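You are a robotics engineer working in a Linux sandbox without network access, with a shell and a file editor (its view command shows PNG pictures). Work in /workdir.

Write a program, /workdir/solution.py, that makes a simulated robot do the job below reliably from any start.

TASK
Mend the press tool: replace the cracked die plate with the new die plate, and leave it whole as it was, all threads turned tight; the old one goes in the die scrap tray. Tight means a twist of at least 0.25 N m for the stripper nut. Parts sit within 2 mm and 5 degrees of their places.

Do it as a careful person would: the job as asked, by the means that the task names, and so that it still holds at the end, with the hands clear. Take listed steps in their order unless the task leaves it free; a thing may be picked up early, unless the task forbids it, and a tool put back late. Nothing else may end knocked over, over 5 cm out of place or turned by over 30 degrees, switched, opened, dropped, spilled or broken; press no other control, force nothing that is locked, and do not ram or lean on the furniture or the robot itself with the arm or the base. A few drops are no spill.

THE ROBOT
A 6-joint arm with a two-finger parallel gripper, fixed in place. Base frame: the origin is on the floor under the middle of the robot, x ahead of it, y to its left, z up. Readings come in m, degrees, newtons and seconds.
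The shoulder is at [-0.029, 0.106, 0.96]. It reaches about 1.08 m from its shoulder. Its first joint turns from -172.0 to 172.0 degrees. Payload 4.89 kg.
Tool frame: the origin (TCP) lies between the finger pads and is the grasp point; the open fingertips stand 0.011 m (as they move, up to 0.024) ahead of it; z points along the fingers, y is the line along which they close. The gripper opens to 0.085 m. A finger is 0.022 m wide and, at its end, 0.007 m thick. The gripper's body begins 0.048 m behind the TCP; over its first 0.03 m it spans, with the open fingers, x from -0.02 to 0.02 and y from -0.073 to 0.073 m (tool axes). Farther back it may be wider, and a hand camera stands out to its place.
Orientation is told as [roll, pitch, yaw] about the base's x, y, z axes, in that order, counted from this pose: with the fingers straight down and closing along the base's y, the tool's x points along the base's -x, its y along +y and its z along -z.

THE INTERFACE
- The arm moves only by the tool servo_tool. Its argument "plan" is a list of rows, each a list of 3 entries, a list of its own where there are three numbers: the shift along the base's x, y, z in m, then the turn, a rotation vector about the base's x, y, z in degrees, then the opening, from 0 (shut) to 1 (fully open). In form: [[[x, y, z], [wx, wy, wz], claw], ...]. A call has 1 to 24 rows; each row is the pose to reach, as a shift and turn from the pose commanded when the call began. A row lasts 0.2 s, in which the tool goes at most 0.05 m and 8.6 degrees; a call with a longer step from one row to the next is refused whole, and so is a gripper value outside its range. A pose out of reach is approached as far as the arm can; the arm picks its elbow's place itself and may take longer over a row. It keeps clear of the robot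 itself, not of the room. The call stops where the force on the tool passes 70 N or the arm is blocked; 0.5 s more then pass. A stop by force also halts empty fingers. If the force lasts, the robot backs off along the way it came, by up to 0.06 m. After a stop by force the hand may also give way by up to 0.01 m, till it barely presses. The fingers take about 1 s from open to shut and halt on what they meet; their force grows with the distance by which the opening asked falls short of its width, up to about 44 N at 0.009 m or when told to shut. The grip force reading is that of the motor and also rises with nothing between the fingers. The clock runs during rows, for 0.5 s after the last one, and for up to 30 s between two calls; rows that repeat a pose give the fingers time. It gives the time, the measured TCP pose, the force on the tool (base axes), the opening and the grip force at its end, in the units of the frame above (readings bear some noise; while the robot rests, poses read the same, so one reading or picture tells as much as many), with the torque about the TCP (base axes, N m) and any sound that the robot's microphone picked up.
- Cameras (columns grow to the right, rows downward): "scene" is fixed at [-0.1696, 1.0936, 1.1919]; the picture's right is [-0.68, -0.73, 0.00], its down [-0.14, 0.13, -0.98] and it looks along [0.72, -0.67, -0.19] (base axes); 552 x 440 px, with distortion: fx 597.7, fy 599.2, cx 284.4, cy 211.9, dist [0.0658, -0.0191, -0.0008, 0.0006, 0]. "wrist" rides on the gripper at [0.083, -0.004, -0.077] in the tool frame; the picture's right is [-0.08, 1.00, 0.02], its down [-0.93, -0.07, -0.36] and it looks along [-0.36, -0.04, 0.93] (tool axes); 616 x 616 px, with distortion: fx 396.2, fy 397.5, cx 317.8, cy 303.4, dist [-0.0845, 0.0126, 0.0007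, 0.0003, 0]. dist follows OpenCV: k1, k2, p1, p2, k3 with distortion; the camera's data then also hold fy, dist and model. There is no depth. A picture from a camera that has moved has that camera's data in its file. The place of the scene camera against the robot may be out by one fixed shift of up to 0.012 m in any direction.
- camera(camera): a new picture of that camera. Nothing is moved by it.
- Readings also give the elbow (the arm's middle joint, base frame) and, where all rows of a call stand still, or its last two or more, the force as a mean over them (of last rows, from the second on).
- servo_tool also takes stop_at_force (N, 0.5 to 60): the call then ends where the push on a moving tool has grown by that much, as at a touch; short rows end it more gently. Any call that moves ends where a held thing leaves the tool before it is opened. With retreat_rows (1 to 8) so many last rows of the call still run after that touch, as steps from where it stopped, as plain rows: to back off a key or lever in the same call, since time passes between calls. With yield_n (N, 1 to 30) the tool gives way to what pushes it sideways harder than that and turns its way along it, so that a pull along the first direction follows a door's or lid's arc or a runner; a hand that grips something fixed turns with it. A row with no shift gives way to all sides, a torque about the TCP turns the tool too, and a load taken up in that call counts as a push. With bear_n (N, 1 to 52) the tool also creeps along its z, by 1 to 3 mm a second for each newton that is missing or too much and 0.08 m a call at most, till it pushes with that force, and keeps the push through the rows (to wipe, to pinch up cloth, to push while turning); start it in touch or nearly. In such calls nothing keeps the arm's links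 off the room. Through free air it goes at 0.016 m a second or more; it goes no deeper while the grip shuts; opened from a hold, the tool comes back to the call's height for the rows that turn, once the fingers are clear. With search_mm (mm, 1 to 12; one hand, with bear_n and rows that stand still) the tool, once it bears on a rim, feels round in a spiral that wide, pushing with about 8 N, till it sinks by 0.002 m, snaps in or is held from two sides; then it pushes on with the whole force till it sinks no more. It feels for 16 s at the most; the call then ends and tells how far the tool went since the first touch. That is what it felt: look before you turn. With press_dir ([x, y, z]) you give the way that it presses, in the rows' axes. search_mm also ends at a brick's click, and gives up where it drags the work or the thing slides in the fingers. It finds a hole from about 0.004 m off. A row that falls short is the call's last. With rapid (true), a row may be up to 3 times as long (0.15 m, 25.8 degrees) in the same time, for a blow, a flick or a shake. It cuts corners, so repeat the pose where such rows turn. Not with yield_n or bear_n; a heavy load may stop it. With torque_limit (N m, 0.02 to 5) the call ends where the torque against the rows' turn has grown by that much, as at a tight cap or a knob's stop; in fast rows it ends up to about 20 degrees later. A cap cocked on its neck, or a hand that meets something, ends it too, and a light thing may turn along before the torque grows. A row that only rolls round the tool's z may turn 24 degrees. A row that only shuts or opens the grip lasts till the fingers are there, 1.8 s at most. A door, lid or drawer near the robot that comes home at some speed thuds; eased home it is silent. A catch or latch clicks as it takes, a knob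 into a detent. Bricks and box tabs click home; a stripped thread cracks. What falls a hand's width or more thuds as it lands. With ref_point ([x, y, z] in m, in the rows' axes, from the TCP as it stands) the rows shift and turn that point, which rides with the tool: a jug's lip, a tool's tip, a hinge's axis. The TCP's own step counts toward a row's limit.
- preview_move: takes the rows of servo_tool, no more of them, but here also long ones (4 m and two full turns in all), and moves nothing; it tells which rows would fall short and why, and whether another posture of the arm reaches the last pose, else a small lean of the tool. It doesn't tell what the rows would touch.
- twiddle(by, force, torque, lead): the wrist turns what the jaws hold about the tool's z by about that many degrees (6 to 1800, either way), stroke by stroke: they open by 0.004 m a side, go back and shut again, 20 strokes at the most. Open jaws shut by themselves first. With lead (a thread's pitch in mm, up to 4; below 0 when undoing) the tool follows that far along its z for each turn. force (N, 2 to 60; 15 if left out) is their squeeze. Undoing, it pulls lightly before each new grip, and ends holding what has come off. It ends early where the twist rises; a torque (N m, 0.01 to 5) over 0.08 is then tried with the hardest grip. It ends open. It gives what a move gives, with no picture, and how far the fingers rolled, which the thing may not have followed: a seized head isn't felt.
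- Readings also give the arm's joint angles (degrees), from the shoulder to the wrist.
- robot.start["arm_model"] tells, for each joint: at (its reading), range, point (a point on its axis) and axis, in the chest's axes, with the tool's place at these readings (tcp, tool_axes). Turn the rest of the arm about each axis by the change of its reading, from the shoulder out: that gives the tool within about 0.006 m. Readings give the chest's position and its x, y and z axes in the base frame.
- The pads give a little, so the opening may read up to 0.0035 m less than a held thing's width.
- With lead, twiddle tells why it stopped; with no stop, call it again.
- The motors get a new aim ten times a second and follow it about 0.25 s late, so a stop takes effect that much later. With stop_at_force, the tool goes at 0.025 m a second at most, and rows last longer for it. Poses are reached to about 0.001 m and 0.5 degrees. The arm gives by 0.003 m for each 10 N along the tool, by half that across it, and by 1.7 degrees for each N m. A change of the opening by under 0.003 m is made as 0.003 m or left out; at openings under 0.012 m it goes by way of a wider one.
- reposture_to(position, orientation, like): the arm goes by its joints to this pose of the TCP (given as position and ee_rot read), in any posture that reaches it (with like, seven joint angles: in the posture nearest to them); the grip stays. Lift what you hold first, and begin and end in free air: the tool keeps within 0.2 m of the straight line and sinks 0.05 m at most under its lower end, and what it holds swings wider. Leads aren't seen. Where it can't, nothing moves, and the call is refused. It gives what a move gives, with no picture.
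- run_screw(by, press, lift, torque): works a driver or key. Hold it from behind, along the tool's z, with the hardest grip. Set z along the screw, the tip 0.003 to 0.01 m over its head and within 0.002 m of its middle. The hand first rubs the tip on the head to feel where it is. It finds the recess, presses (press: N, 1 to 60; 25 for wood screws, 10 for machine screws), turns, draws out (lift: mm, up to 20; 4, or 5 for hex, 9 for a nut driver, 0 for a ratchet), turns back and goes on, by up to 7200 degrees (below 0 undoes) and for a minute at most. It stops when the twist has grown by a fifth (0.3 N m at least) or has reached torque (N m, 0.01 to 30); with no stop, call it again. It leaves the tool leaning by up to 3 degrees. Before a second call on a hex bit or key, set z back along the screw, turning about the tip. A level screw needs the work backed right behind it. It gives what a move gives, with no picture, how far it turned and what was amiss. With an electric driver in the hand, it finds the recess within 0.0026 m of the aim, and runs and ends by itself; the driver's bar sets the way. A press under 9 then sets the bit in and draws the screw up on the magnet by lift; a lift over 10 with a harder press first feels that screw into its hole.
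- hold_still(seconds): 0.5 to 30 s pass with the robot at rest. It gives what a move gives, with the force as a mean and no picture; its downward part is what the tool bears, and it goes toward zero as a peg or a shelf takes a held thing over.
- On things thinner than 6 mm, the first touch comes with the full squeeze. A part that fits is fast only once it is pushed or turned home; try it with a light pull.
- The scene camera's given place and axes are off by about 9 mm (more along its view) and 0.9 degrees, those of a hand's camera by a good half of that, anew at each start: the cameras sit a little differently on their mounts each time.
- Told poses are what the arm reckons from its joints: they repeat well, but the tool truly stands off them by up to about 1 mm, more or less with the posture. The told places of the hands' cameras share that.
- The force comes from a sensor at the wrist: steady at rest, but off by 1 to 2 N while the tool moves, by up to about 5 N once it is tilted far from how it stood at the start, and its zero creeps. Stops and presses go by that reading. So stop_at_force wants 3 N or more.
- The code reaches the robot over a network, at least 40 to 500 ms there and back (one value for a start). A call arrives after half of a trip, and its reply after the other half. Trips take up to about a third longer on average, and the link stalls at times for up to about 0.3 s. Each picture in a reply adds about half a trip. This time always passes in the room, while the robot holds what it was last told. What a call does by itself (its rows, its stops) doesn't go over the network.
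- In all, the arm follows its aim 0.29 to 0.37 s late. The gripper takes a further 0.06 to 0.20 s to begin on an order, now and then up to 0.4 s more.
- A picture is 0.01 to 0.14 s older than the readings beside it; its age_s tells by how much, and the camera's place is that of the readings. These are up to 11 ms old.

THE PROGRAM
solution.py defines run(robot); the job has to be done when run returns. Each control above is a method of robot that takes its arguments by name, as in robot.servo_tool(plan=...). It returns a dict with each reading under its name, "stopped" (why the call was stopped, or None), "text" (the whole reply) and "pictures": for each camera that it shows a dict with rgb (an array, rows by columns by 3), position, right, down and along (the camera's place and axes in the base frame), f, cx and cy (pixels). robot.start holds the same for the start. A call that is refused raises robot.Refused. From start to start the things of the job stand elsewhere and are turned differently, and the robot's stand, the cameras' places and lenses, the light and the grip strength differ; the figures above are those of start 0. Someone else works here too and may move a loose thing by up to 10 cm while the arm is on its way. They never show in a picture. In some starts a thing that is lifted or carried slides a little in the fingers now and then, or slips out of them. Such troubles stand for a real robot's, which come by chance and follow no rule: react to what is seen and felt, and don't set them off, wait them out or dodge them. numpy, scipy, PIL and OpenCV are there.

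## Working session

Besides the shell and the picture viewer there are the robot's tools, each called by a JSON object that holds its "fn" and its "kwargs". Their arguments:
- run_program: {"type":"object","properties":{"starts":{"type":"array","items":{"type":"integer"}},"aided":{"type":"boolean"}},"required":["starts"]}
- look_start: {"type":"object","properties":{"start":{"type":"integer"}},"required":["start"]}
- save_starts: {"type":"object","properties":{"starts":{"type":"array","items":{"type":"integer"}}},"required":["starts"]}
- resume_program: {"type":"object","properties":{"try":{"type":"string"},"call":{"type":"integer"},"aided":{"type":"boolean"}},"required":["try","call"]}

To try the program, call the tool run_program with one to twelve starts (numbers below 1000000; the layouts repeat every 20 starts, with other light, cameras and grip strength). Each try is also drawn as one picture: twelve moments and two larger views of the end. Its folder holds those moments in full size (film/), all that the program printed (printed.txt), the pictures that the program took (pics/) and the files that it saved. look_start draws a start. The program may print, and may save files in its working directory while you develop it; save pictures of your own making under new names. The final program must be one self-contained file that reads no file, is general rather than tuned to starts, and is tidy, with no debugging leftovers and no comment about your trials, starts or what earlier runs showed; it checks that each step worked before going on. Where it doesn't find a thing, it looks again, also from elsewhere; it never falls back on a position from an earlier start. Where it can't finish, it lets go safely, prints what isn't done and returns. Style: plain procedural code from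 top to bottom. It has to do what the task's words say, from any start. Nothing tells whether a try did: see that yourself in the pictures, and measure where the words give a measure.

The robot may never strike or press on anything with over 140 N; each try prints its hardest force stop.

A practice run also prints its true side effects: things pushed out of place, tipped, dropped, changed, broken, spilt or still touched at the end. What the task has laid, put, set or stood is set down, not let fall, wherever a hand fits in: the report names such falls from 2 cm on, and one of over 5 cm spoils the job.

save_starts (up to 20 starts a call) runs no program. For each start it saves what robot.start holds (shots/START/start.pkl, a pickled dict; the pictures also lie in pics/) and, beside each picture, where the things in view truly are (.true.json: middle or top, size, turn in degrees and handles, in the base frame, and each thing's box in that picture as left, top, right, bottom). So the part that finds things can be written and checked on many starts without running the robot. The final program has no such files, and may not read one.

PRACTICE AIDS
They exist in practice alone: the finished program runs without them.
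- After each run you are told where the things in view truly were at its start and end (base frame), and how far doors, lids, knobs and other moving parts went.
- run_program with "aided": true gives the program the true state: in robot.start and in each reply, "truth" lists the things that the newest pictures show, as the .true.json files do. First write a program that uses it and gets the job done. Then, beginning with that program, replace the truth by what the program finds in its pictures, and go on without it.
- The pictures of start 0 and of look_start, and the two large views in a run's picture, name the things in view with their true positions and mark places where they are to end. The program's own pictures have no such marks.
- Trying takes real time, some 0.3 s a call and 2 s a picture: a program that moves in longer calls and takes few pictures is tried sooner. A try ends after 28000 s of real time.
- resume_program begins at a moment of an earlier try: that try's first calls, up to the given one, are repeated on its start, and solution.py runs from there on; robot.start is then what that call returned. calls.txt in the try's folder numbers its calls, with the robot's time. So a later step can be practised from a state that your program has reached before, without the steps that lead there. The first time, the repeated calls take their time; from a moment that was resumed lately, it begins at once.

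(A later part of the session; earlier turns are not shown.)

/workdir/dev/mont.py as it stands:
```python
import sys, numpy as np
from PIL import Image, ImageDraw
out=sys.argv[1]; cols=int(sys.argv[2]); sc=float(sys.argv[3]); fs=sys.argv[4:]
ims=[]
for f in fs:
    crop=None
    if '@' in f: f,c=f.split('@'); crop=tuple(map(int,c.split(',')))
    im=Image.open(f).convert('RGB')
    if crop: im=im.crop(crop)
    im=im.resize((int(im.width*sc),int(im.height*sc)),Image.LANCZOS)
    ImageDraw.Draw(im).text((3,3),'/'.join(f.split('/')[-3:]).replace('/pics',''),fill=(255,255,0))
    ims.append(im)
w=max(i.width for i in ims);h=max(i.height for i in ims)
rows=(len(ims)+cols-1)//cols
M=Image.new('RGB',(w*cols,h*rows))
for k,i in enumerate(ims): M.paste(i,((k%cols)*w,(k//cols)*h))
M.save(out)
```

View /workdir/dev/m.png

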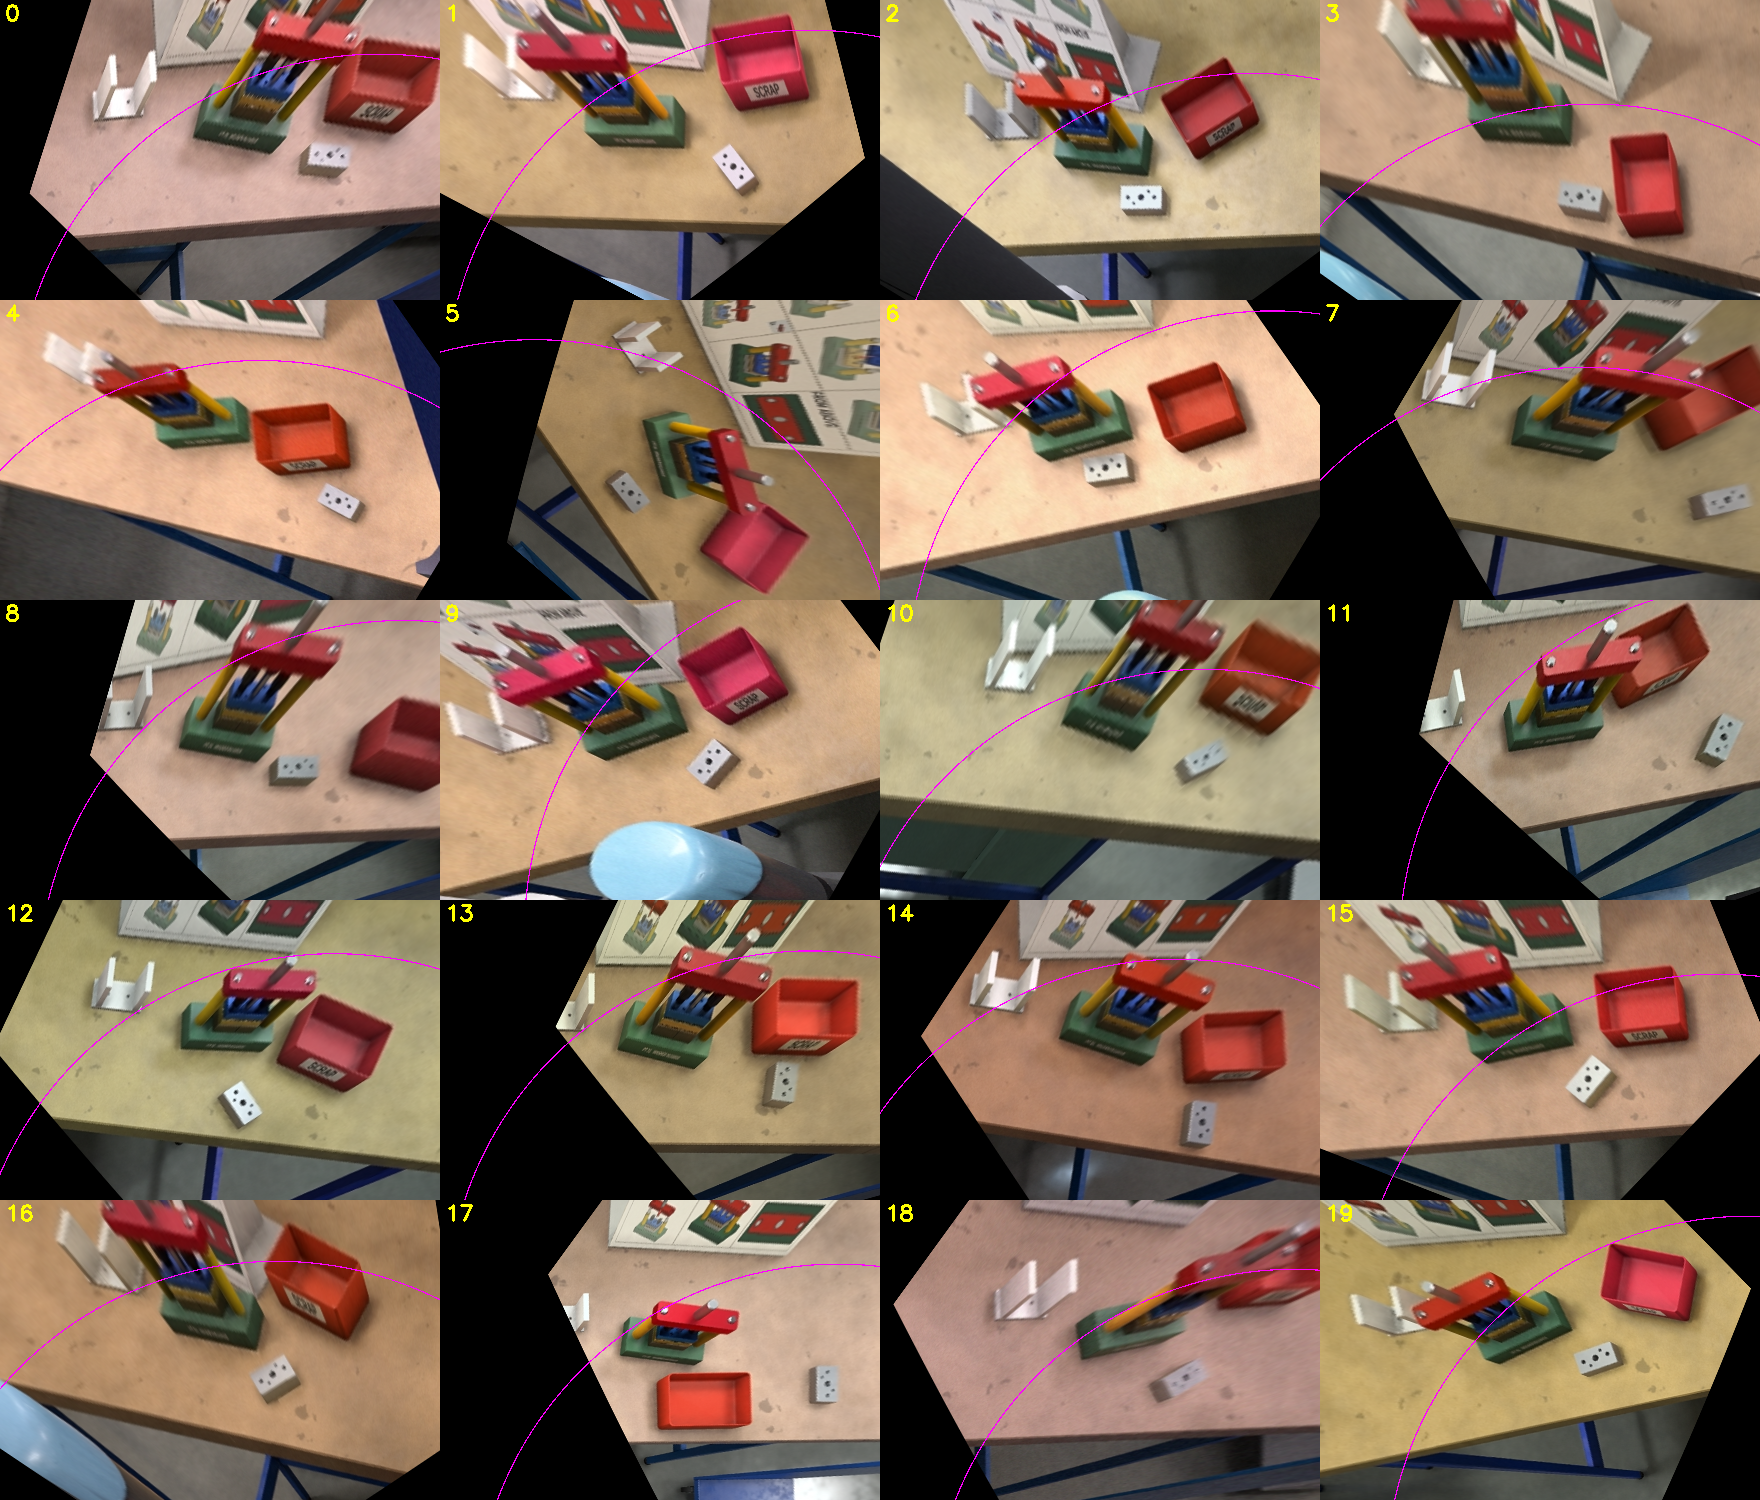

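```bash
cd /workdir
cat > dev/lib0.py <<'EOF'
import numpy as np, cv2, pickle
from scipy.spatial.transform import Rotation as Rot
R0=np.diag([-1.,1,-1])
def rz(a): return Rot.from_euler('z',a,degrees=True).as_matrix()
def ry(a): return Rot.from_euler('y',a,degrees=True).as_matrix()
class Arm:
    def __init__(s,robot):
        s.r=robot; s.last=robot.start; s.claw=min(1,s.last['opening']/0.085); s.n=0; s.T={}; s.upd(robot.start); s.log=[]
    def upd(s,r):
        t=r.get('truth',[]); t=t['things'] if isinstance(t,dict) else t
        new={}
        for x in t:
            if 'centre' in x: new.setdefault(x['name'],[]).append(x)
            elif 'top' in x: new.setdefault(x['name']+' top',[]).append(x)
        s.T.update(new); return new
    @property
    def p(s): return np.array(s.last['position'])
    @property
    def R(s): return Rot.from_euler('xyz',s.last['ee_rot'],degrees=True).as_matrix()
    def show(s,tag=''):
        l=s.last
        extra={k:v for k,v in l.items() if k not in('time','position','ee_rot','contact_force','moment','opening','grip_force','stopped','text','pictures','truth','elbow','joint angles','chest position','chest axes',"joints allow a turn about the tool's z of")}
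        print(tag,'t',l['time'],'p',l['position'],'rot',l['ee_rot'],'F',l['contact_force'],'M',l['moment'],'o',l['opening'],'g',l['grip_force'],'stop',l['stopped'],extra)
    def go(s,p=None,R=None,claw=None,step=0.04,hold=0,fix=0,**kw):
        p=s.p if p is None else np.array(p,float); R=s.R if R is None else R
        if claw is not None: s.claw=claw
        d=p-s.p; w=Rot.from_matrix(R@s.R.T).as_rotvec(degrees=True)
        n=max(1,int(np.ceil(max(np.linalg.norm(d)/step,np.linalg.norm(w)/8))))
        k=0
        while k<n:
            m=min(24-hold,n-k)
            rows=[[list(d*(i+1)/n),list(w*(i+1)/n),s.claw] for i in range(m)]
            k+=m
            if k==n: rows+= [rows[-1]]*hold
            s.last=s.r.servo_tool(plan=rows,**kw)
            if s.last['stopped']: return s.last
        if fix: s.go(p,R,fix=fix-1)
        return s.last
    def grip(s,w):
        s.claw=min(1,w/0.085); s.last=s.r.servo_tool(plan=[[[0,0,0],[0,0,0],s.claw]]*3)
    def pic(s,tag,cam='wrist'):
        r=s.r.camera(camera=cam); t=s.upd(r)
        s.log.append(dict(tag=tag,pic=r['pictures'][cam],p=s.p,R=s.R,o=s.last['opening'],truth=t))
        cv2.imwrite(f'my_{len(s.log):02d}_{tag}.png',r['pictures'][cam]['rgb'][...,::-1])
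        pickle.dump(s.log,open('log.pkl','wb'))
EOF
cat dev/lib0.py > solution.py; cat >> solution.py <<'EOF'
def run(robot):
    a=Arm(robot)
    B=a.T['punch bolster'][0]; c=np.array(B['centre']); s=B['size'][0]/0.186
    z0=a.T['new die plate'][0]['foot_top_z'][0]; c[2]=z0
    g=B['yaw']+180; G=rz(g); u=G[:,0]; v=G[:,1]; Z=np.array([0,0,1.])
    a.go([0.66,0.2,1.02],rz(0)); a.pic('survey')
    tr=a.T['die scrap tray'][0]; print(tr)
    # table touch with shut fingers
    a.go(c+v*0.15+Z*0.2,G,claw=0); a.go(c+v*0.15+Z*0.04,G); a.pic('shut'); a.go(c+v*0.15+Z*0.01,G,stop_at_force=4); a.show('table shut'); print(a.last['text'])
    for w in (0.024,0.05,0.065,0.085):
        a.go(c+v*0.15+Z*0.035,G); a.grip(w); a.go(c+v*0.15+Z*0.0,G,stop_at_force=4,step=0.002); a.show('table %g'%w)
    a.go(c+v*0.15+Z*0.2,G); a.grip(0.07)
    a.go(c+Z*0.2,G); a.pic('bol_hi'); a.show()
    a.go(c+Z*0.14,G,fix=1); a.pic('bol_mid'); a.show()
    a.go(c+Z*(0.078*s+0.021),G,fix=1); a.pic('bol_lo'); a.show()
    a.grip(0); a.show('gripped'); a.pic('bol_grip')
    for k in range(4):
        a.go(a.p+Z*0.01,G,stop_at_force=40); a.show('lift')
    a.pic('bol_up')
    a.go(c+Z*0.2,G); a.last=robot.hold_still(seconds=0.5); a.show('up'); a.pic('bol_up2'); a.pic('s','scene')
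    t=np.array(tr['centre']); t[2]=z0; Gt=rz(tr['yaw']+90)
    a.go(t+Z*0.2,Gt); a.go(t+Z*0.09,Gt); a.pic('bol_tray'); a.go(t+Z*0.03,Gt,stop_at_force=10); a.show('set'); a.grip(0.07); a.show('open'); a.go(t+Z*0.2,Gt); a.pic('bol_parked'); a.pic('s','scene')
    a.go(c+Z*0.17,rz(g-90)); a.pic('open_front')
    a.go(c+Z*0.13,rz(g-90)); a.pic('open_front2')
    a.go(c+Z*0.11+v*0.06,rz(g-90)@ry(-35)); a.pic('open_side')
    a.go(c+Z*0.15,rz(g-90))
    a.go(c+Z*0.15,G); a.pic('open')
    n=c+u*0.031*s
    a.go(n+Z*0.13,G,claw=0.04/0.085); a.go(n+Z*(0.060*s+0.0235),G,fix=1); a.pic('nut'); a.show('nut')
    for k in range(4):
        a.last=robot.twiddle(by=-1800,force=30,lead=-1.25); a.show('twiddle'); print(a.last['text']); a.pic('tw%d'%k); print(a.T['stripper nut'])
        if a.last['opening']<0.026: break
EOF
```

```text
(no output)
```

{"fn": "run_program", "kwargs": {"starts": [0], "aided": true}}

```text
start 0: the program ran to its end; ended at 291 s after 68 calls; force stops 0; side effects: pt nut0 is still touched; picture: runs/003_start0/film.png
truly, at the start (base frame, m): new die plate middle [0.66, 0.2, 0.749], turned -97.0 degrees; strip guide plate middle [0.754, 0.397, 0.78], turned -103.0 degrees; stripper plate middle [0.754, 0.397, 0.789], turned -103.0 degrees; stop collar middle [0.771, 0.47, 0.789], turned -103.0 degrees; stop collar middle [0.737, 0.325, 0.789], turned -103.0 degrees; punch bolster middle [0.754, 0.397, 0.825], turned -103.0 degrees; stripper nut middle [0.761, 0.426, 0.802], turned -103.0 degrees; stripper nut middle [0.748, 0.369, 0.802], turned -103.0 degrees; cracked die plate middle [0.754, 0.397, 0.77], turned -103.0 degrees
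truly, at the end (base frame, m): new die plate middle [0.66, 0.2, 0.749], turned -97.0 degrees; strip guide plate middle [0.754, 0.397, 0.78], turned -103.0 degrees; stripper plate middle [0.754, 0.397, 0.789], turned -103.0 degrees; stop collar middle [0.771, 0.47, 0.789], turned -103.0 degrees; stop collar middle [0.737, 0.325, 0.789], turned -103.0 degrees; punch bolster middle [0.807, 0.095, 0.784], turned 169.0 degrees; stripper nut middle [0.761, 0.426, 0.815], turned 176.0 degrees; stripper nut middle [0.748, 0.368, 0.802], turned -103.0 degrees; cracked die plate middle [0.754, 0.397, 0.77], turned -103.0 degrees; die shoe middle [0.754, 0.397, 0.789], turned -103.0 degrees; leaflet middle [1.012, 0.383, 0.877], turned -86.0 degrees; die scrap tray middle [0.806, 0.095, 0.759], turned -101.0 degrees
0.2, 0.1, 0.0]
mean force: [0.04, 0.2, 0.02]
moment: [-0.01, -0.03, -0.01]
opening: 0.0344
grip_force: 0.1
joint angles: [21.9, 53.8, 0.0, 57.5, 111.6, 90.1, -154.2]
elbow: [0.3751, 0.1351, 1.211]
chest position: [0.0, 0.0001, 0.96]
chest axes: [[1.0, 0.0, 0.0], [0.0, 1.0, 0.0], [0.0, 0.0, 1.0]]
fingers rolled: -720.0
strokes: 5
[{'name': 'stripper nut', 'centre': [0.761, 0.426, 0.807], 'size': [0.023, 0.023, 0.017], 'yaw': -4.0, 'tilt': 0, 'foot_top_z': [0.799, 0.816]}, {'name': 'stripper nut', 'centre': [0.748, 0.368, 0.802], 'size': [0.023, 0.023, 0.017], 'yaw': -103.0, 'tilt': 0, 'foot_top_z': [0.794, 0.811]}]
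twiddle t 272.6 p [0.761, 0.4263, 0.8301] rot [-0.7, -0.1, 175.9] F [0.1, -0.3, -0.3] M [0.03, 0.0, -0.01] o 0.0344 g 0.0 stop None {'mean force': [0.0, -0.09, -0.18], 'fingers rolled': -720.0, 'strokes': 5}
time: 272.6
position: [0.761, 0.4263, 0.8301]
ee_rot: [-0.7, -0.1, 175.9]
contact_force: [0.1, -0.3, -0.3]
mean force: [0.0, -0.09, -0.18]
moment: [0.03, 0.0, -0.01]
opening: 0.0344
grip_force: 0.0
joint angles: [21.7, 53.6, 0.0, 57.4, 111.3, 89.4, -154.2]
elbow: [0.375, 0.1329, 1.2121]
chest position: [0.0, 0.0001, 0.96]
chest axes: [[1.0, 0.0, 0.0], [0.0, 1.0, 0.0], [0.0, 0.0, 1.0]]
fingers rolled: -720.0
strokes: 5
[{'name': 'stripper nut', 'centre': [0.761, 0.426, 0.81], 'size': [0.023, 0.023, 0.017], 'yaw': -4.0, 'tilt': 0, 'foot_top_z': [0.801, 0.818]}, {'name': 'stripper nut', 'centre': [0.748, 0.368, 0.802], 'size': [0.023, 0.023, 0.017], 'yaw': -103.0, 'tilt': 0, 'foot_top_z': [0.794, 0.811]}]
twiddle t 291.1 p [0.7615, 0.4258, 0.8353] rot [-0.5, -0.3, 175.8] F [-0.2, 0.2, -0.5] M [-0.03, -0.02, -0.01] o 0.0229 g 43.5 stop it has come off its thread and is still held {'fingers rolled': -180.0, 'strokes': 2}
time: 291.1
position: [0.7615, 0.4258, 0.8353]
ee_rot: [-0.5, -0.3, 175.8]
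contact_force: [-0.2, 0.2, -0.5]
moment: [-0.03, -0.02, -0.01]
opening: 0.0229
grip_force: 43.5
joint angles: [21.7, 53.5, 0.0, 56.7, 110.1, 89.4, -154.1]
elbow: [0.3751, 0.133, 1.213]
chest position: [0.0, 0.0001, 0.96]
chest axes: [[1.0, 0.0, 0.0], [0.0, 1.0, 0.0], [0.0, 0.0, 1.0]]
fingers rolled: -180.0
strokes: 2
stopped: it has come off its thread and is still held
[{'name': 'stripper nut', 'centre': [0.761, 0.426, 0.815], 'size': [0.023, 0.023, 0.017], 'yaw': 176.0, 'tilt': 1, 'foot_top_z': [0.806, 0.824]}, {'name': 'stripper nut', 'centre': [0.748, 0.368, 0.802], 'size': [0.023, 0.023, 0.017], 'yaw': -103.0, 'tilt': 0, 'foot_top_z': [0.794, 0.811]}]
```

```bash
cd /workdir; R=runs/003_start0; grep ' t [0-9]' $R/printed.txt | cut -c1-260; sed -n 3,16p $R/printed.txt; ls $R
```

```text
table shut t 9.4 p [0.6076, 0.4297, 0.7662] rot [0.3, -0.2, 77.0] F [0.0, 0.1, 1.8] M [-0.01, -0.05, 0.01] o 0.0 g 35.0 stop stopped in row 1: the force on the tool changed by as much as was asked; the commanded pose now lies on the row's line, as far along as
table 0.024 t 14.5 p [0.6076, 0.4314, 0.7664] rot [-0.1, 0.0, 77.0] F [-0.2, 0.1, 1.3] M [0.0, -0.01, 0.0] o 0.0239 g 0.4 stop stopped in row 8: the force on the tool changed by as much as was asked; the commanded pose now lies on the row's line, as far along 
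table 0.05 t 19.9 p [0.6084, 0.4306, 0.7633] rot [-0.1, 0.0, 77.0] F [-0.3, -0.1, 0.7] M [-0.01, 0.0, 0.0] o 0.0499 g 0.3 stop stopped in row 10: the force on the tool changed by as much as was asked; the commanded pose now lies on the row's line, as far along
table 0.065 t 25.4 p [0.6079, 0.431, 0.76] rot [0.2, -0.2, 77.0] F [-0.3, 0.2, 1.0] M [-0.02, -0.05, 0.0] o 0.0648 g 0.3 stop stopped in row 11: the force on the tool changed by as much as was asked; the commanded pose now lies on the row's line, as far along 
table 0.085 t 31.6 p [0.6077, 0.4309, 0.7534] rot [0.0, 0.3, 77.0] F [0.3, 0.1, 1.3] M [0.03, 0.07, -0.01] o 0.0853 g 0.8 stop stopped in row 15: the force on the tool changed by as much as was asked; the commanded pose now lies on the row's line, as far along
 t 36.7 p [0.7541, 0.3973, 0.9417] rot [0.0, -0.1, 77.0] F [-0.7, 0.1, 0.1] M [-0.02, -0.1, 0.0] o 0.0701 g 0.1 stop None {}
 t 38.9 p [0.7538, 0.3972, 0.8822] rot [-0.1, -0.1, 77.0] F [-0.3, -0.2, 0.2] M [0.02, -0.04, 0.0] o 0.0701 g 0.0 stop None {}
 t 41.2 p [0.7543, 0.3971, 0.8378] rot [-0.1, -0.1, 77.0] F [0.0, -0.1, -0.1] M [0.01, 0.0, 0.01] o 0.0701 g 0.1 stop None {}
gripped t 43.2 p [0.7544, 0.3971, 0.8378] rot [-0.1, -0.1, 77.0] F [-0.1, 0.0, 0.1] M [-0.01, -0.02, 0.0] o 0.044 g 43.3 stop None {'mean force': [0.06, 0.08, 0.27]}
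lift t 44.5 p [0.7541, 0.3972, 0.8467] rot [-0.1, -0.1, 77.0] F [0.1, 0.4, -4.4] M [-0.05, 0.01, 0.0] o 0.044 g 42.7 stop None {}
lift t 45.7 p [0.7539, 0.3967, 0.8579] rot [0.1, 0.2, 77.0] F [-0.6, 0.2, -4.7] M [-0.02, -0.07, -0.02] o 0.044 g 43.6 stop None {}
lift t 46.8 p [0.7538, 0.3969, 0.8671] rot [-0.1, -0.1, 77.0] F [-0.2, 0.1, -4.7] M [-0.01, -0.04, -0.02] o 0.044 g 42.7 stop None {}
lift t 48.0 p [0.7541, 0.3969, 0.8774] rot [-0.1, -0.1, 77.0] F [-0.1, 0.2, -5.0] M [-0.04, -0.01, -0.01] o 0.044 g 43.5 stop None {}
up t 50.3 p [0.754, 0.3972, 0.9422] rot [0.4, 0.0, 77.0] F [-0.1, 0.0, -5.1] M [0.0, -0.01, -0.02] o 0.044 g 42.9 stop None {'mean force': [-0.15, 0.0, -4.84]}
set t 57.8 p [0.8063, 0.0949, 0.7962] rot [0.1, 0.2, -11.0] F [0.2, 0.3, -2.7] M [-0.08, -0.08, 0.01] o 0.044 g 42.9 stop stopped in row 2: the force on the tool changed by as much as was asked; the commanded pose now lies on the row's line, as far along as th
open t 59.5 p [0.8063, 0.0949, 0.7962] rot [0.0, 0.2, -11.0] F [-0.4, 0.0, 0.2] M [0.01, -0.06, 0.02] o 0.0704 g 0.1 stop None {'mean force': [-0.24, 0.15, -0.16]}
nut t 75.9 p [0.7606, 0.4258, 0.8225] rot [-0.1, 0.1, 76.9] F [-0.4, 0.3, 0.3] M [-0.03, -0.06, 0.0] o 0.0403 g 0.0 stop None {}
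twiddle t 142.8 p [0.7615, 0.4264, 0.8252] rot [0.3, 0.2, 176.7] F [0.0, -0.2, -0.1] M [0.03, 0.0, -0.02] o 0.0344 g 0.0 stop None {'mean force': [-0.18, -0.24, -0.17], 'fingers rolled': -820.0, 'strokes': 6}
twiddle t 207.4 p [0.761, 0.4265, 0.8276] rot [-0.1, 0.3, 176.1] F [-0.2, 0.1, 0.0] M [-0.01, -0.03, -0.01] o 0.0344 g 0.1 stop None {'mean force': [0.04, 0.2, 0.02], 'fingers rolled': -720.0, 'strokes': 5}
twiddle t 272.6 p [0.761, 0.4263, 0.8301] rot [-0.7, -0.1, 175.9] F [0.1, -0.3, -0.3] M [0.03, 0.0, -0.01] o 0.0344 g 0.0 stop None {'mean force': [0.0, -0.09, -0.18], 'fingers rolled': -720.0, 'strokes': 5}
twiddle t 291.1 p [0.7615, 0.4258, 0.8353] rot [-0.5, -0.3, 175.8] F [-0.2, 0.2, -0.5] M [-0.03, -0.02, -0.01] o 0.0229 g 43.5 stop it has come off its thread and is still held {'fingers rolled': -180.0, 'strokes': 2}
time: 9.4
position: [0.6076, 0.4297, 0.7662]
ee_rot: [0.3, -0.2, 77.0]
contact_force: [0.0, 0.1, 1.8]
moment: [-0.01, -0.05, 0.01]
opening: 0.0
grip_force: 35.0
joint angles: [26.9, 43.2, 0.0, 88.5, 131.6, 89.7, -50.1]
elbow: [0.316, 0.138, 1.2701]
joints allow a turn about the tool's z of: [220.0, -120.0]
chest position: [0.0, 0.0001, 0.96]
chest axes: [[1.0, 0.0, 0.0], [0.0, 1.0, 0.0], [0.0, 0.0, 1.0]]
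stopped in row 1: the force on the tool changed by as much as was asked; the commanded pose now lies on the row's line, as far along as the tool got
table 0.024 t 14.5 p [0.6076, 0.4314, 0.7664] rot [-0.1, 0.0, 77.0] F [-0.2, 0.1, 1.3] M [0.0, -0.01, 0.0] o 0.0239 g 0.4 stop stopped in row 8: the force on the tool changed by as much as was asked; the commanded pose now lies on the row's line, as far along as the tool got {'stopped in row 8': "the force on the tool changed by as much as was asked; the commanded pose now lies on the row's line, as far along as the tool got"}
calls.txt
film
film.png
log.pkl
my_01_survey.png
my_02_shut.png
my_03_bol_hi.png
my_04_bol_mid.png
my_05_bol_lo.png
my_06_bol_grip.png
my_07_bol_up.png
my_08_bol_up2.png
my_09_s.png
my_10_bol_tray.png
my_11_bol_parked.png
my_12_s.png
my_13_open_front.png
my_14_open_front2.png
my_15_open_side.png
my_16_open.png
my_17_nut.png
my_18_tw0.png
my_19_tw1.png
my_20_tw2.png
my_21_tw3.png
pics
printed.txt
solution.py
```

```bash
cd /workdir; P=runs/003_start0; python3 dev/mont.py dev/m.png 3 1 $P/my_06*.png $P/my_07*.png $P/my_14*.png $P/my_15*.png $P/my_17*.png $P/my_21*.png; cat $P/calls.txt | tail -32 | tr '\n' ';'
```

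```text
37 50.3 s hold_still;38 50.4 s camera;39 50.5 s camera;40 53.7 s servo_tool;41 55.1 s servo_tool;42 55.1 s camera;43 57.8 s servo_tool;44 59.5 s servo_tool;45 61.1 s servo_tool;46 61.2 s camera;47 61.3 s camera;48 63.9 s servo_tool;49 63.9 s camera;50 65.1 s servo_tool;51 65.2 s camera;52 67.0 s servo_tool;53 67.1 s camera;54 68.9 s servo_tool;55 72.0 s servo_tool;56 72.1 s camera;57 73.8 s servo_tool;58 75.0 s servo_tool;59 75.9 s servo_tool;60 76.0 s camera;61 142.8 s twiddle;62 142.8 s camera;63 207.4 s twiddle;64 207.4 s camera;65 272.6 s twiddle;66 272.6 s camera;67 291.1 s twiddle;68 291.2 s camera;
```

View /workdir/dev/m.png

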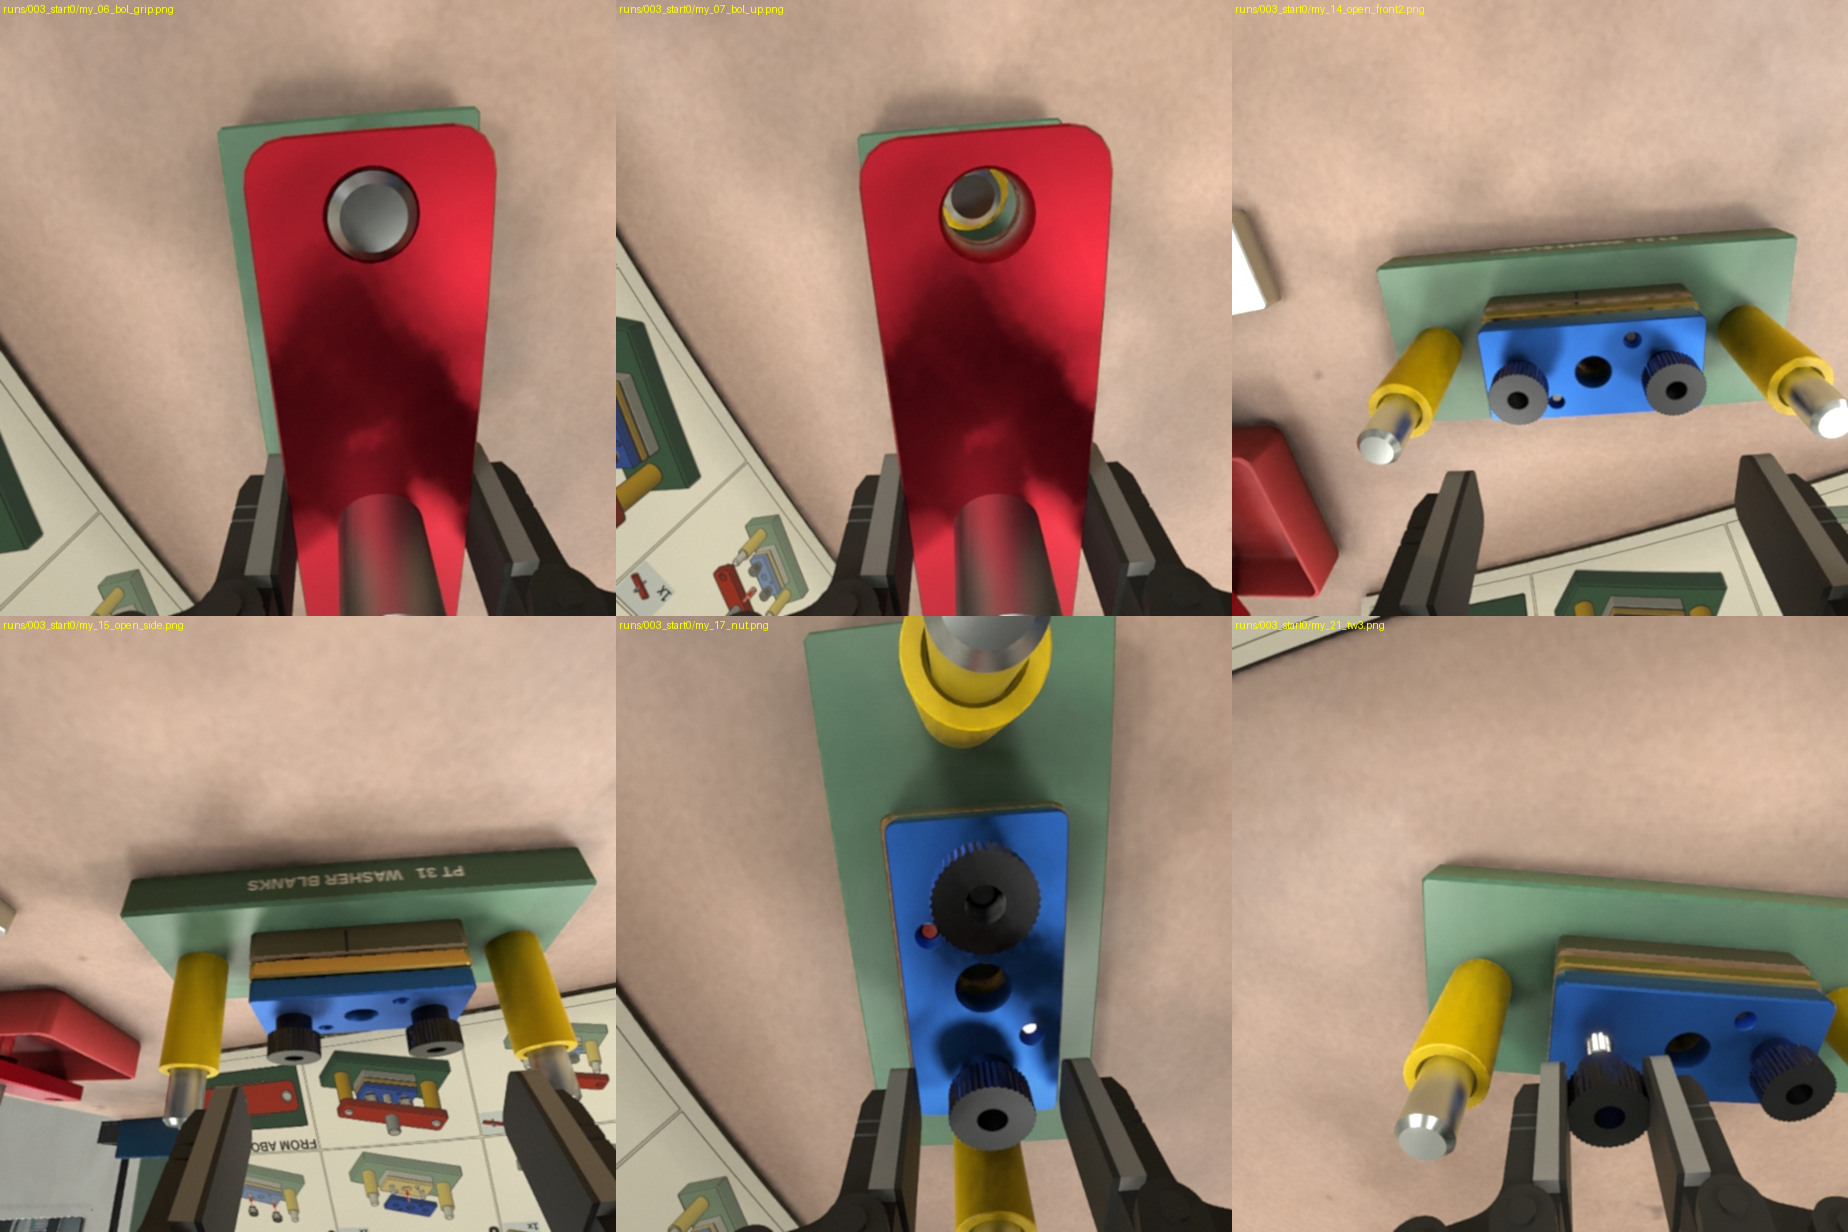

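```bash
cd /workdir
cat dev/lib0.py > solution.py; cat >> solution.py <<'EOF'
def run(robot):
    a=Arm(robot); a.claw=0
    s=0.958; z0=0.7423; c=np.array([0.7543,0.3972,z0])
    g=77; G=rz(g); u=G[:,0]; v=G[:,1]; Z=np.array([0,0,1.]); F=rz(g-90)
    def tr(n): print('   ',[(x['centre'],x['yaw'],x['tilt']) for x in a.T[n]])
    a.go(a.p+Z*0.07); a.go(None,G); a.go(None,F); a.pic('nut_held')
    nutp=[c+v*0.1+u*0.03,c+v*0.1-u*0.04]
    a.go(nutp[0]+Z*0.15,F); a.go(nutp[0]+Z*0.04,F); a.go(nutp[0]+Z*0.02,F,stop_at_force=4,step=0.002); a.show('set'); a.grip(0.04); a.go(a.p+Z*0.12); a.pic('nut_parked'); tr('stripper nut')
    n=c-u*0.031*s
    a.go(n+Z*0.15,F); a.go(n+Z*(0.060*s+0.0235),F,fix=1); a.pic('nut'); a.show('nut')
    for k in range(8):
        a.last=robot.twiddle(by=-1800,force=30,lead=-1.25); a.show('twiddle'); print(a.last['joint angles'])
        if a.last['stopped']: break
    a.go(a.p+Z*0.07); a.go(None,G); a.go(None,F); a.pic('nut_held')
    a.go(nutp[1]+Z*0.15,F); a.go(nutp[1]+Z*0.04,F); a.go(nutp[1]+Z*0.02,F,stop_at_force=4,step=0.002); a.show('set'); a.grip(0.04); a.go(a.p+Z*0.12); a.pic('nut_parked'); tr('stripper nut')
    park={'stripper plate':c+v*0.18+u*0.06,'strip guide plate':c+v*0.11+u*0.15,'cracked die plate':c+v*0.18-u*0.06}
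    bot={'stripper plate':0.044,'strip guide plate':0.036,'cracked die plate':0.022,'new die plate':0.022}
    for name in park:
        a.go(c+Z*0.15,G,claw=0.066/0.085); a.pic('over_'+name[:7].replace(' ',''))
        a.go(c+Z*(bot[name]*s+0.0215+0.002),G,fix=1); a.show('at'); a.pic('at'); a.grip(0); a.show('grip'); a.pic('grip')
        a.go(a.p+Z*0.045,G,stop_at_force=20); a.show('lift'); a.pic('lift'); tr(name)
        a.go(c+Z*0.15,G); a.last=robot.hold_still(seconds=0.5); a.show('up')
        a.go(park[name]+Z*0.15,G); a.go(park[name]+Z*0.035,G); a.go(park[name]+Z*0.015,G,stop_at_force=4,step=0.002); a.show('set'); a.grip(0.066); a.go(park[name]+Z*0.15,G); a.pic('parked'); tr(name)
    a.go(c+Z*0.15,G); a.pic('bare'); a.go(c+Z*0.15,F); a.go(c+Z*0.11+v*0.06,F@ry(-35)); a.pic('bare_side'); a.go(c+Z*0.15,F)
    park['new die plate']=np.array([0.66,0.2,z0])
    for name in ('new die plate','strip guide plate','stripper plate'):
        Gp=rz(83) if name[0]=='n' else G
        a.go(park[name]+Z*0.15,Gp); a.go(park[name]+Z*0.0235,Gp,fix=1); a.grip(0); a.show('grip'); a.go(park[name]+Z*0.15,Gp)
        a.go(c+Z*0.15,G); a.go(c+Z*(0.068+0.0235),G,fix=1); a.pic('above'); tr(name)
        a.go(c+Z*(bot[name]*s+0.018),G,stop_at_force=8,step=0.003); a.show('down'); a.pic('down'); tr(name)
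        if a.p[2]-z0>bot[name]*s+0.0235+0.002:
            a.last=robot.servo_tool(plan=[[[0,0,0],[0,0,0],0]]*5,bear_n=10,search_mm=3); a.show('search'); a.pic('searched'); tr(name)
        a.grip(0.066); a.go(c+Z*0.15,G); a.pic('placed'); tr(name)
    for k,n in enumerate((c+u*0.031*s,c-u*0.031*s)):
        a.go(nutp[k]+Z*0.15,F,claw=0.04/0.085); a.go(nutp[k]+Z*0.030,F,fix=1); a.grip(0); a.go(nutp[k]+Z*0.15,F)
        a.go(n+Z*0.15,F); a.go(n+Z*0.097,F,fix=1); a.pic('nut_above'); a.go(n+Z*0.07,F,stop_at_force=5,step=0.002); a.show('nut on'); a.pic('nut_on'); tr('stripper nut')
        for j in range(8):
            a.last=robot.twiddle(by=1800,force=30,lead=1.25,torque=0.4); a.show('twiddle'); print(a.last['joint angles']); a.pic('tw'); tr('stripper nut')
            if a.last['stopped']: break
        a.claw=0.04/0.085; a.go(a.p+Z*0.07); a.go(None,rz(a.last['joint angles'][0]))
EOF
```

```text
(no output)
```

{"fn": "resume_program", "kwargs": {"try": "003_start0", "call": 68, "aided": true}}

```text
start 0: the program ran to its end; ended at 893 s after 161 calls; force stops 0; side effects: none; picture: runs/004_start0/film.png
truly, at the start (base frame, m): new die plate middle [0.66, 0.2, 0.749], turned -97.0 degrees; strip guide plate middle [0.754, 0.397, 0.78], turned -103.0 degrees; stripper plate middle [0.754, 0.397, 0.789], turned -103.0 degrees; stop collar middle [0.771, 0.47, 0.789], turned -103.0 degrees; stop collar middle [0.737, 0.325, 0.789], turned -103.0 degrees; punch bolster middle [0.754, 0.397, 0.825], turned -103.0 degrees; stripper nut middle [0.761, 0.426, 0.802], turned -103.0 degrees; stripper nut middle [0.748, 0.369, 0.802], turned -103.0 degrees; cracked die plate middle [0.754, 0.397, 0.77], turned -103.0 degrees
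truly, at the end (base frame, m): new die plate middle [0.754, 0.397, 0.77], turned -103.0 degrees; strip guide plate middle [0.754, 0.397, 0.78], turned -103.0 degrees; stripper plate middle [0.754, 0.397, 0.789], turned -103.0 degrees; stop collar middle [0.771, 0.47, 0.789], turned -103.0 degrees; stop collar middle [0.737, 0.324, 0.789], turned -103.0 degrees; punch bolster middle [0.807, 0.095, 0.784], turned 169.0 degrees; stripper nut middle [0.761, 0.426, 0.802], turned 85.0 degrees; stripper nut middle [0.901, 0.367, 0.753], turned -11.0 degrees; cracked die plate middle [0.566, 0.38, 0.749], turned -103.0 degrees; die shoe middle [0.754, 0.397, 0.789], turned -103.0 degrees; leaflet middle [1.012, 0.383, 0.877], turned -86.0 degrees; die scrap tray middle [0.806, 0.095, 0.759], turned -101.0 degrees
ne, as far along as the tool got"}
    [([0.755, 0.398, 0.789], -103.0, 0)]
    [([0.755, 0.398, 0.789], -103.0, 0)]
nut on t 686.8 p [0.7604, 0.4262, 0.8314] rot [-0.2, 0.2, -13.0] F [-1.9, -2.1, -2.1] M [0.08, 0.02, 0.0] o 0.0229 g 43.5 stop stopped in row 6: the force on the tool changed by as much as was asked; the commanded pose now lies on the row's line, as far along as the tool got {'stopped in row 6': "the force on the tool changed by as much as was asked; the commanded pose now lies on the row's line, as far along as the tool got"}
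    [([0.761, 0.426, 0.81], -17.0, 0), ([0.901, 0.367, 0.753], -11.0, 68)]
twiddle t 753.6 p [0.7603, 0.4258, 0.8341] rot [0.5, -0.5, -133.2] F [0.7, 0.0, 0.3] M [0.02, 0.1, -0.02] o 0.0344 g 0.0 stop None {'mean force': [0.57, 0.02, 0.1], 'fingers rolled': 1020.0, 'strokes': 7}
[22.1, 53.6, 0.0, 56.6, 110.0, 90.7, 155.3]
    [([0.761, 0.426, 0.807], 40.0, 0), ([0.901, 0.367, 0.753], -11.0, 68)]
twiddle t 818.7 p [0.7613, 0.4261, 0.8311] rot [-0.6, -0.6, -132.8] F [0.5, 0.2, 0.3] M [-0.02, 0.08, -0.01] o 0.0344 g 0.1 stop None {'mean force': [0.6, -0.11, 0.09], 'fingers rolled': 900.0, 'strokes': 6}
[21.8, 54.1, 0.0, 55.9, 109.2, 89.7, 154.6]
    [([0.761, 0.426, 0.804], -144.0, 0), ([0.901, 0.367, 0.753], -11.0, 68)]
twiddle t 869.6 p [0.7612, 0.4262, 0.83] rot [-0.8, 0.6, -55.3] F [0.3, -0.1, 0.1] M [0.03, 0.06, -0.02] o 0.0344 g 0.0 stop the twist at the wrist rose to the torque asked for {'mean force': [0.4, -0.12, -0.06], 'fingers rolled': 501.0, 'strokes': 5}
[21.8, 54.3, 0.0, 55.9, 109.2, 89.6, 77.0]
    [([0.761, 0.426, 0.802], 85.0, 0), ([0.901, 0.367, 0.753], -11.0, 68)]
nut on t 887.7 p [0.7475, 0.3683, 0.8263] rot [0.3, 0.1, -13.4] F [0.7, 0.6, 0.7] M [-0.08, 0.09, -0.01] o 0.0 g 31.6 stop stopped in row 10: the force on the tool changed by as much as was asked; the commanded pose now lies on the row's line, as far along as the tool got {'stopped in row 10': "the force on the tool changed by as much as was asked; the commanded pose now lies on the row's line, as far along as the tool got"}
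    [([0.761, 0.426, 0.802], 85.0, 0), ([0.901, 0.367, 0.753], -11.0, 68)]
twiddle t 890.1 p [0.7475, 0.3683, 0.8263] rot [0.3, 0.1, -13.4] F [0.6, 0.4, 0.5] M [-0.04, 0.09, -0.01] o 0.0 g 31.5 stop the jaws are shut, and hold nothing {'mean force': [0.65, 0.23, 0.62], 'fingers rolled': 0.0, 'strokes': 0}
[18.2, 48.2, 0.0, 68.2, 116.5, 89.7, 31.6]
    [([0.761, 0.426, 0.802], 85.0, 0), ([0.901, 0.367, 0.753], -11.0, 68)]
```

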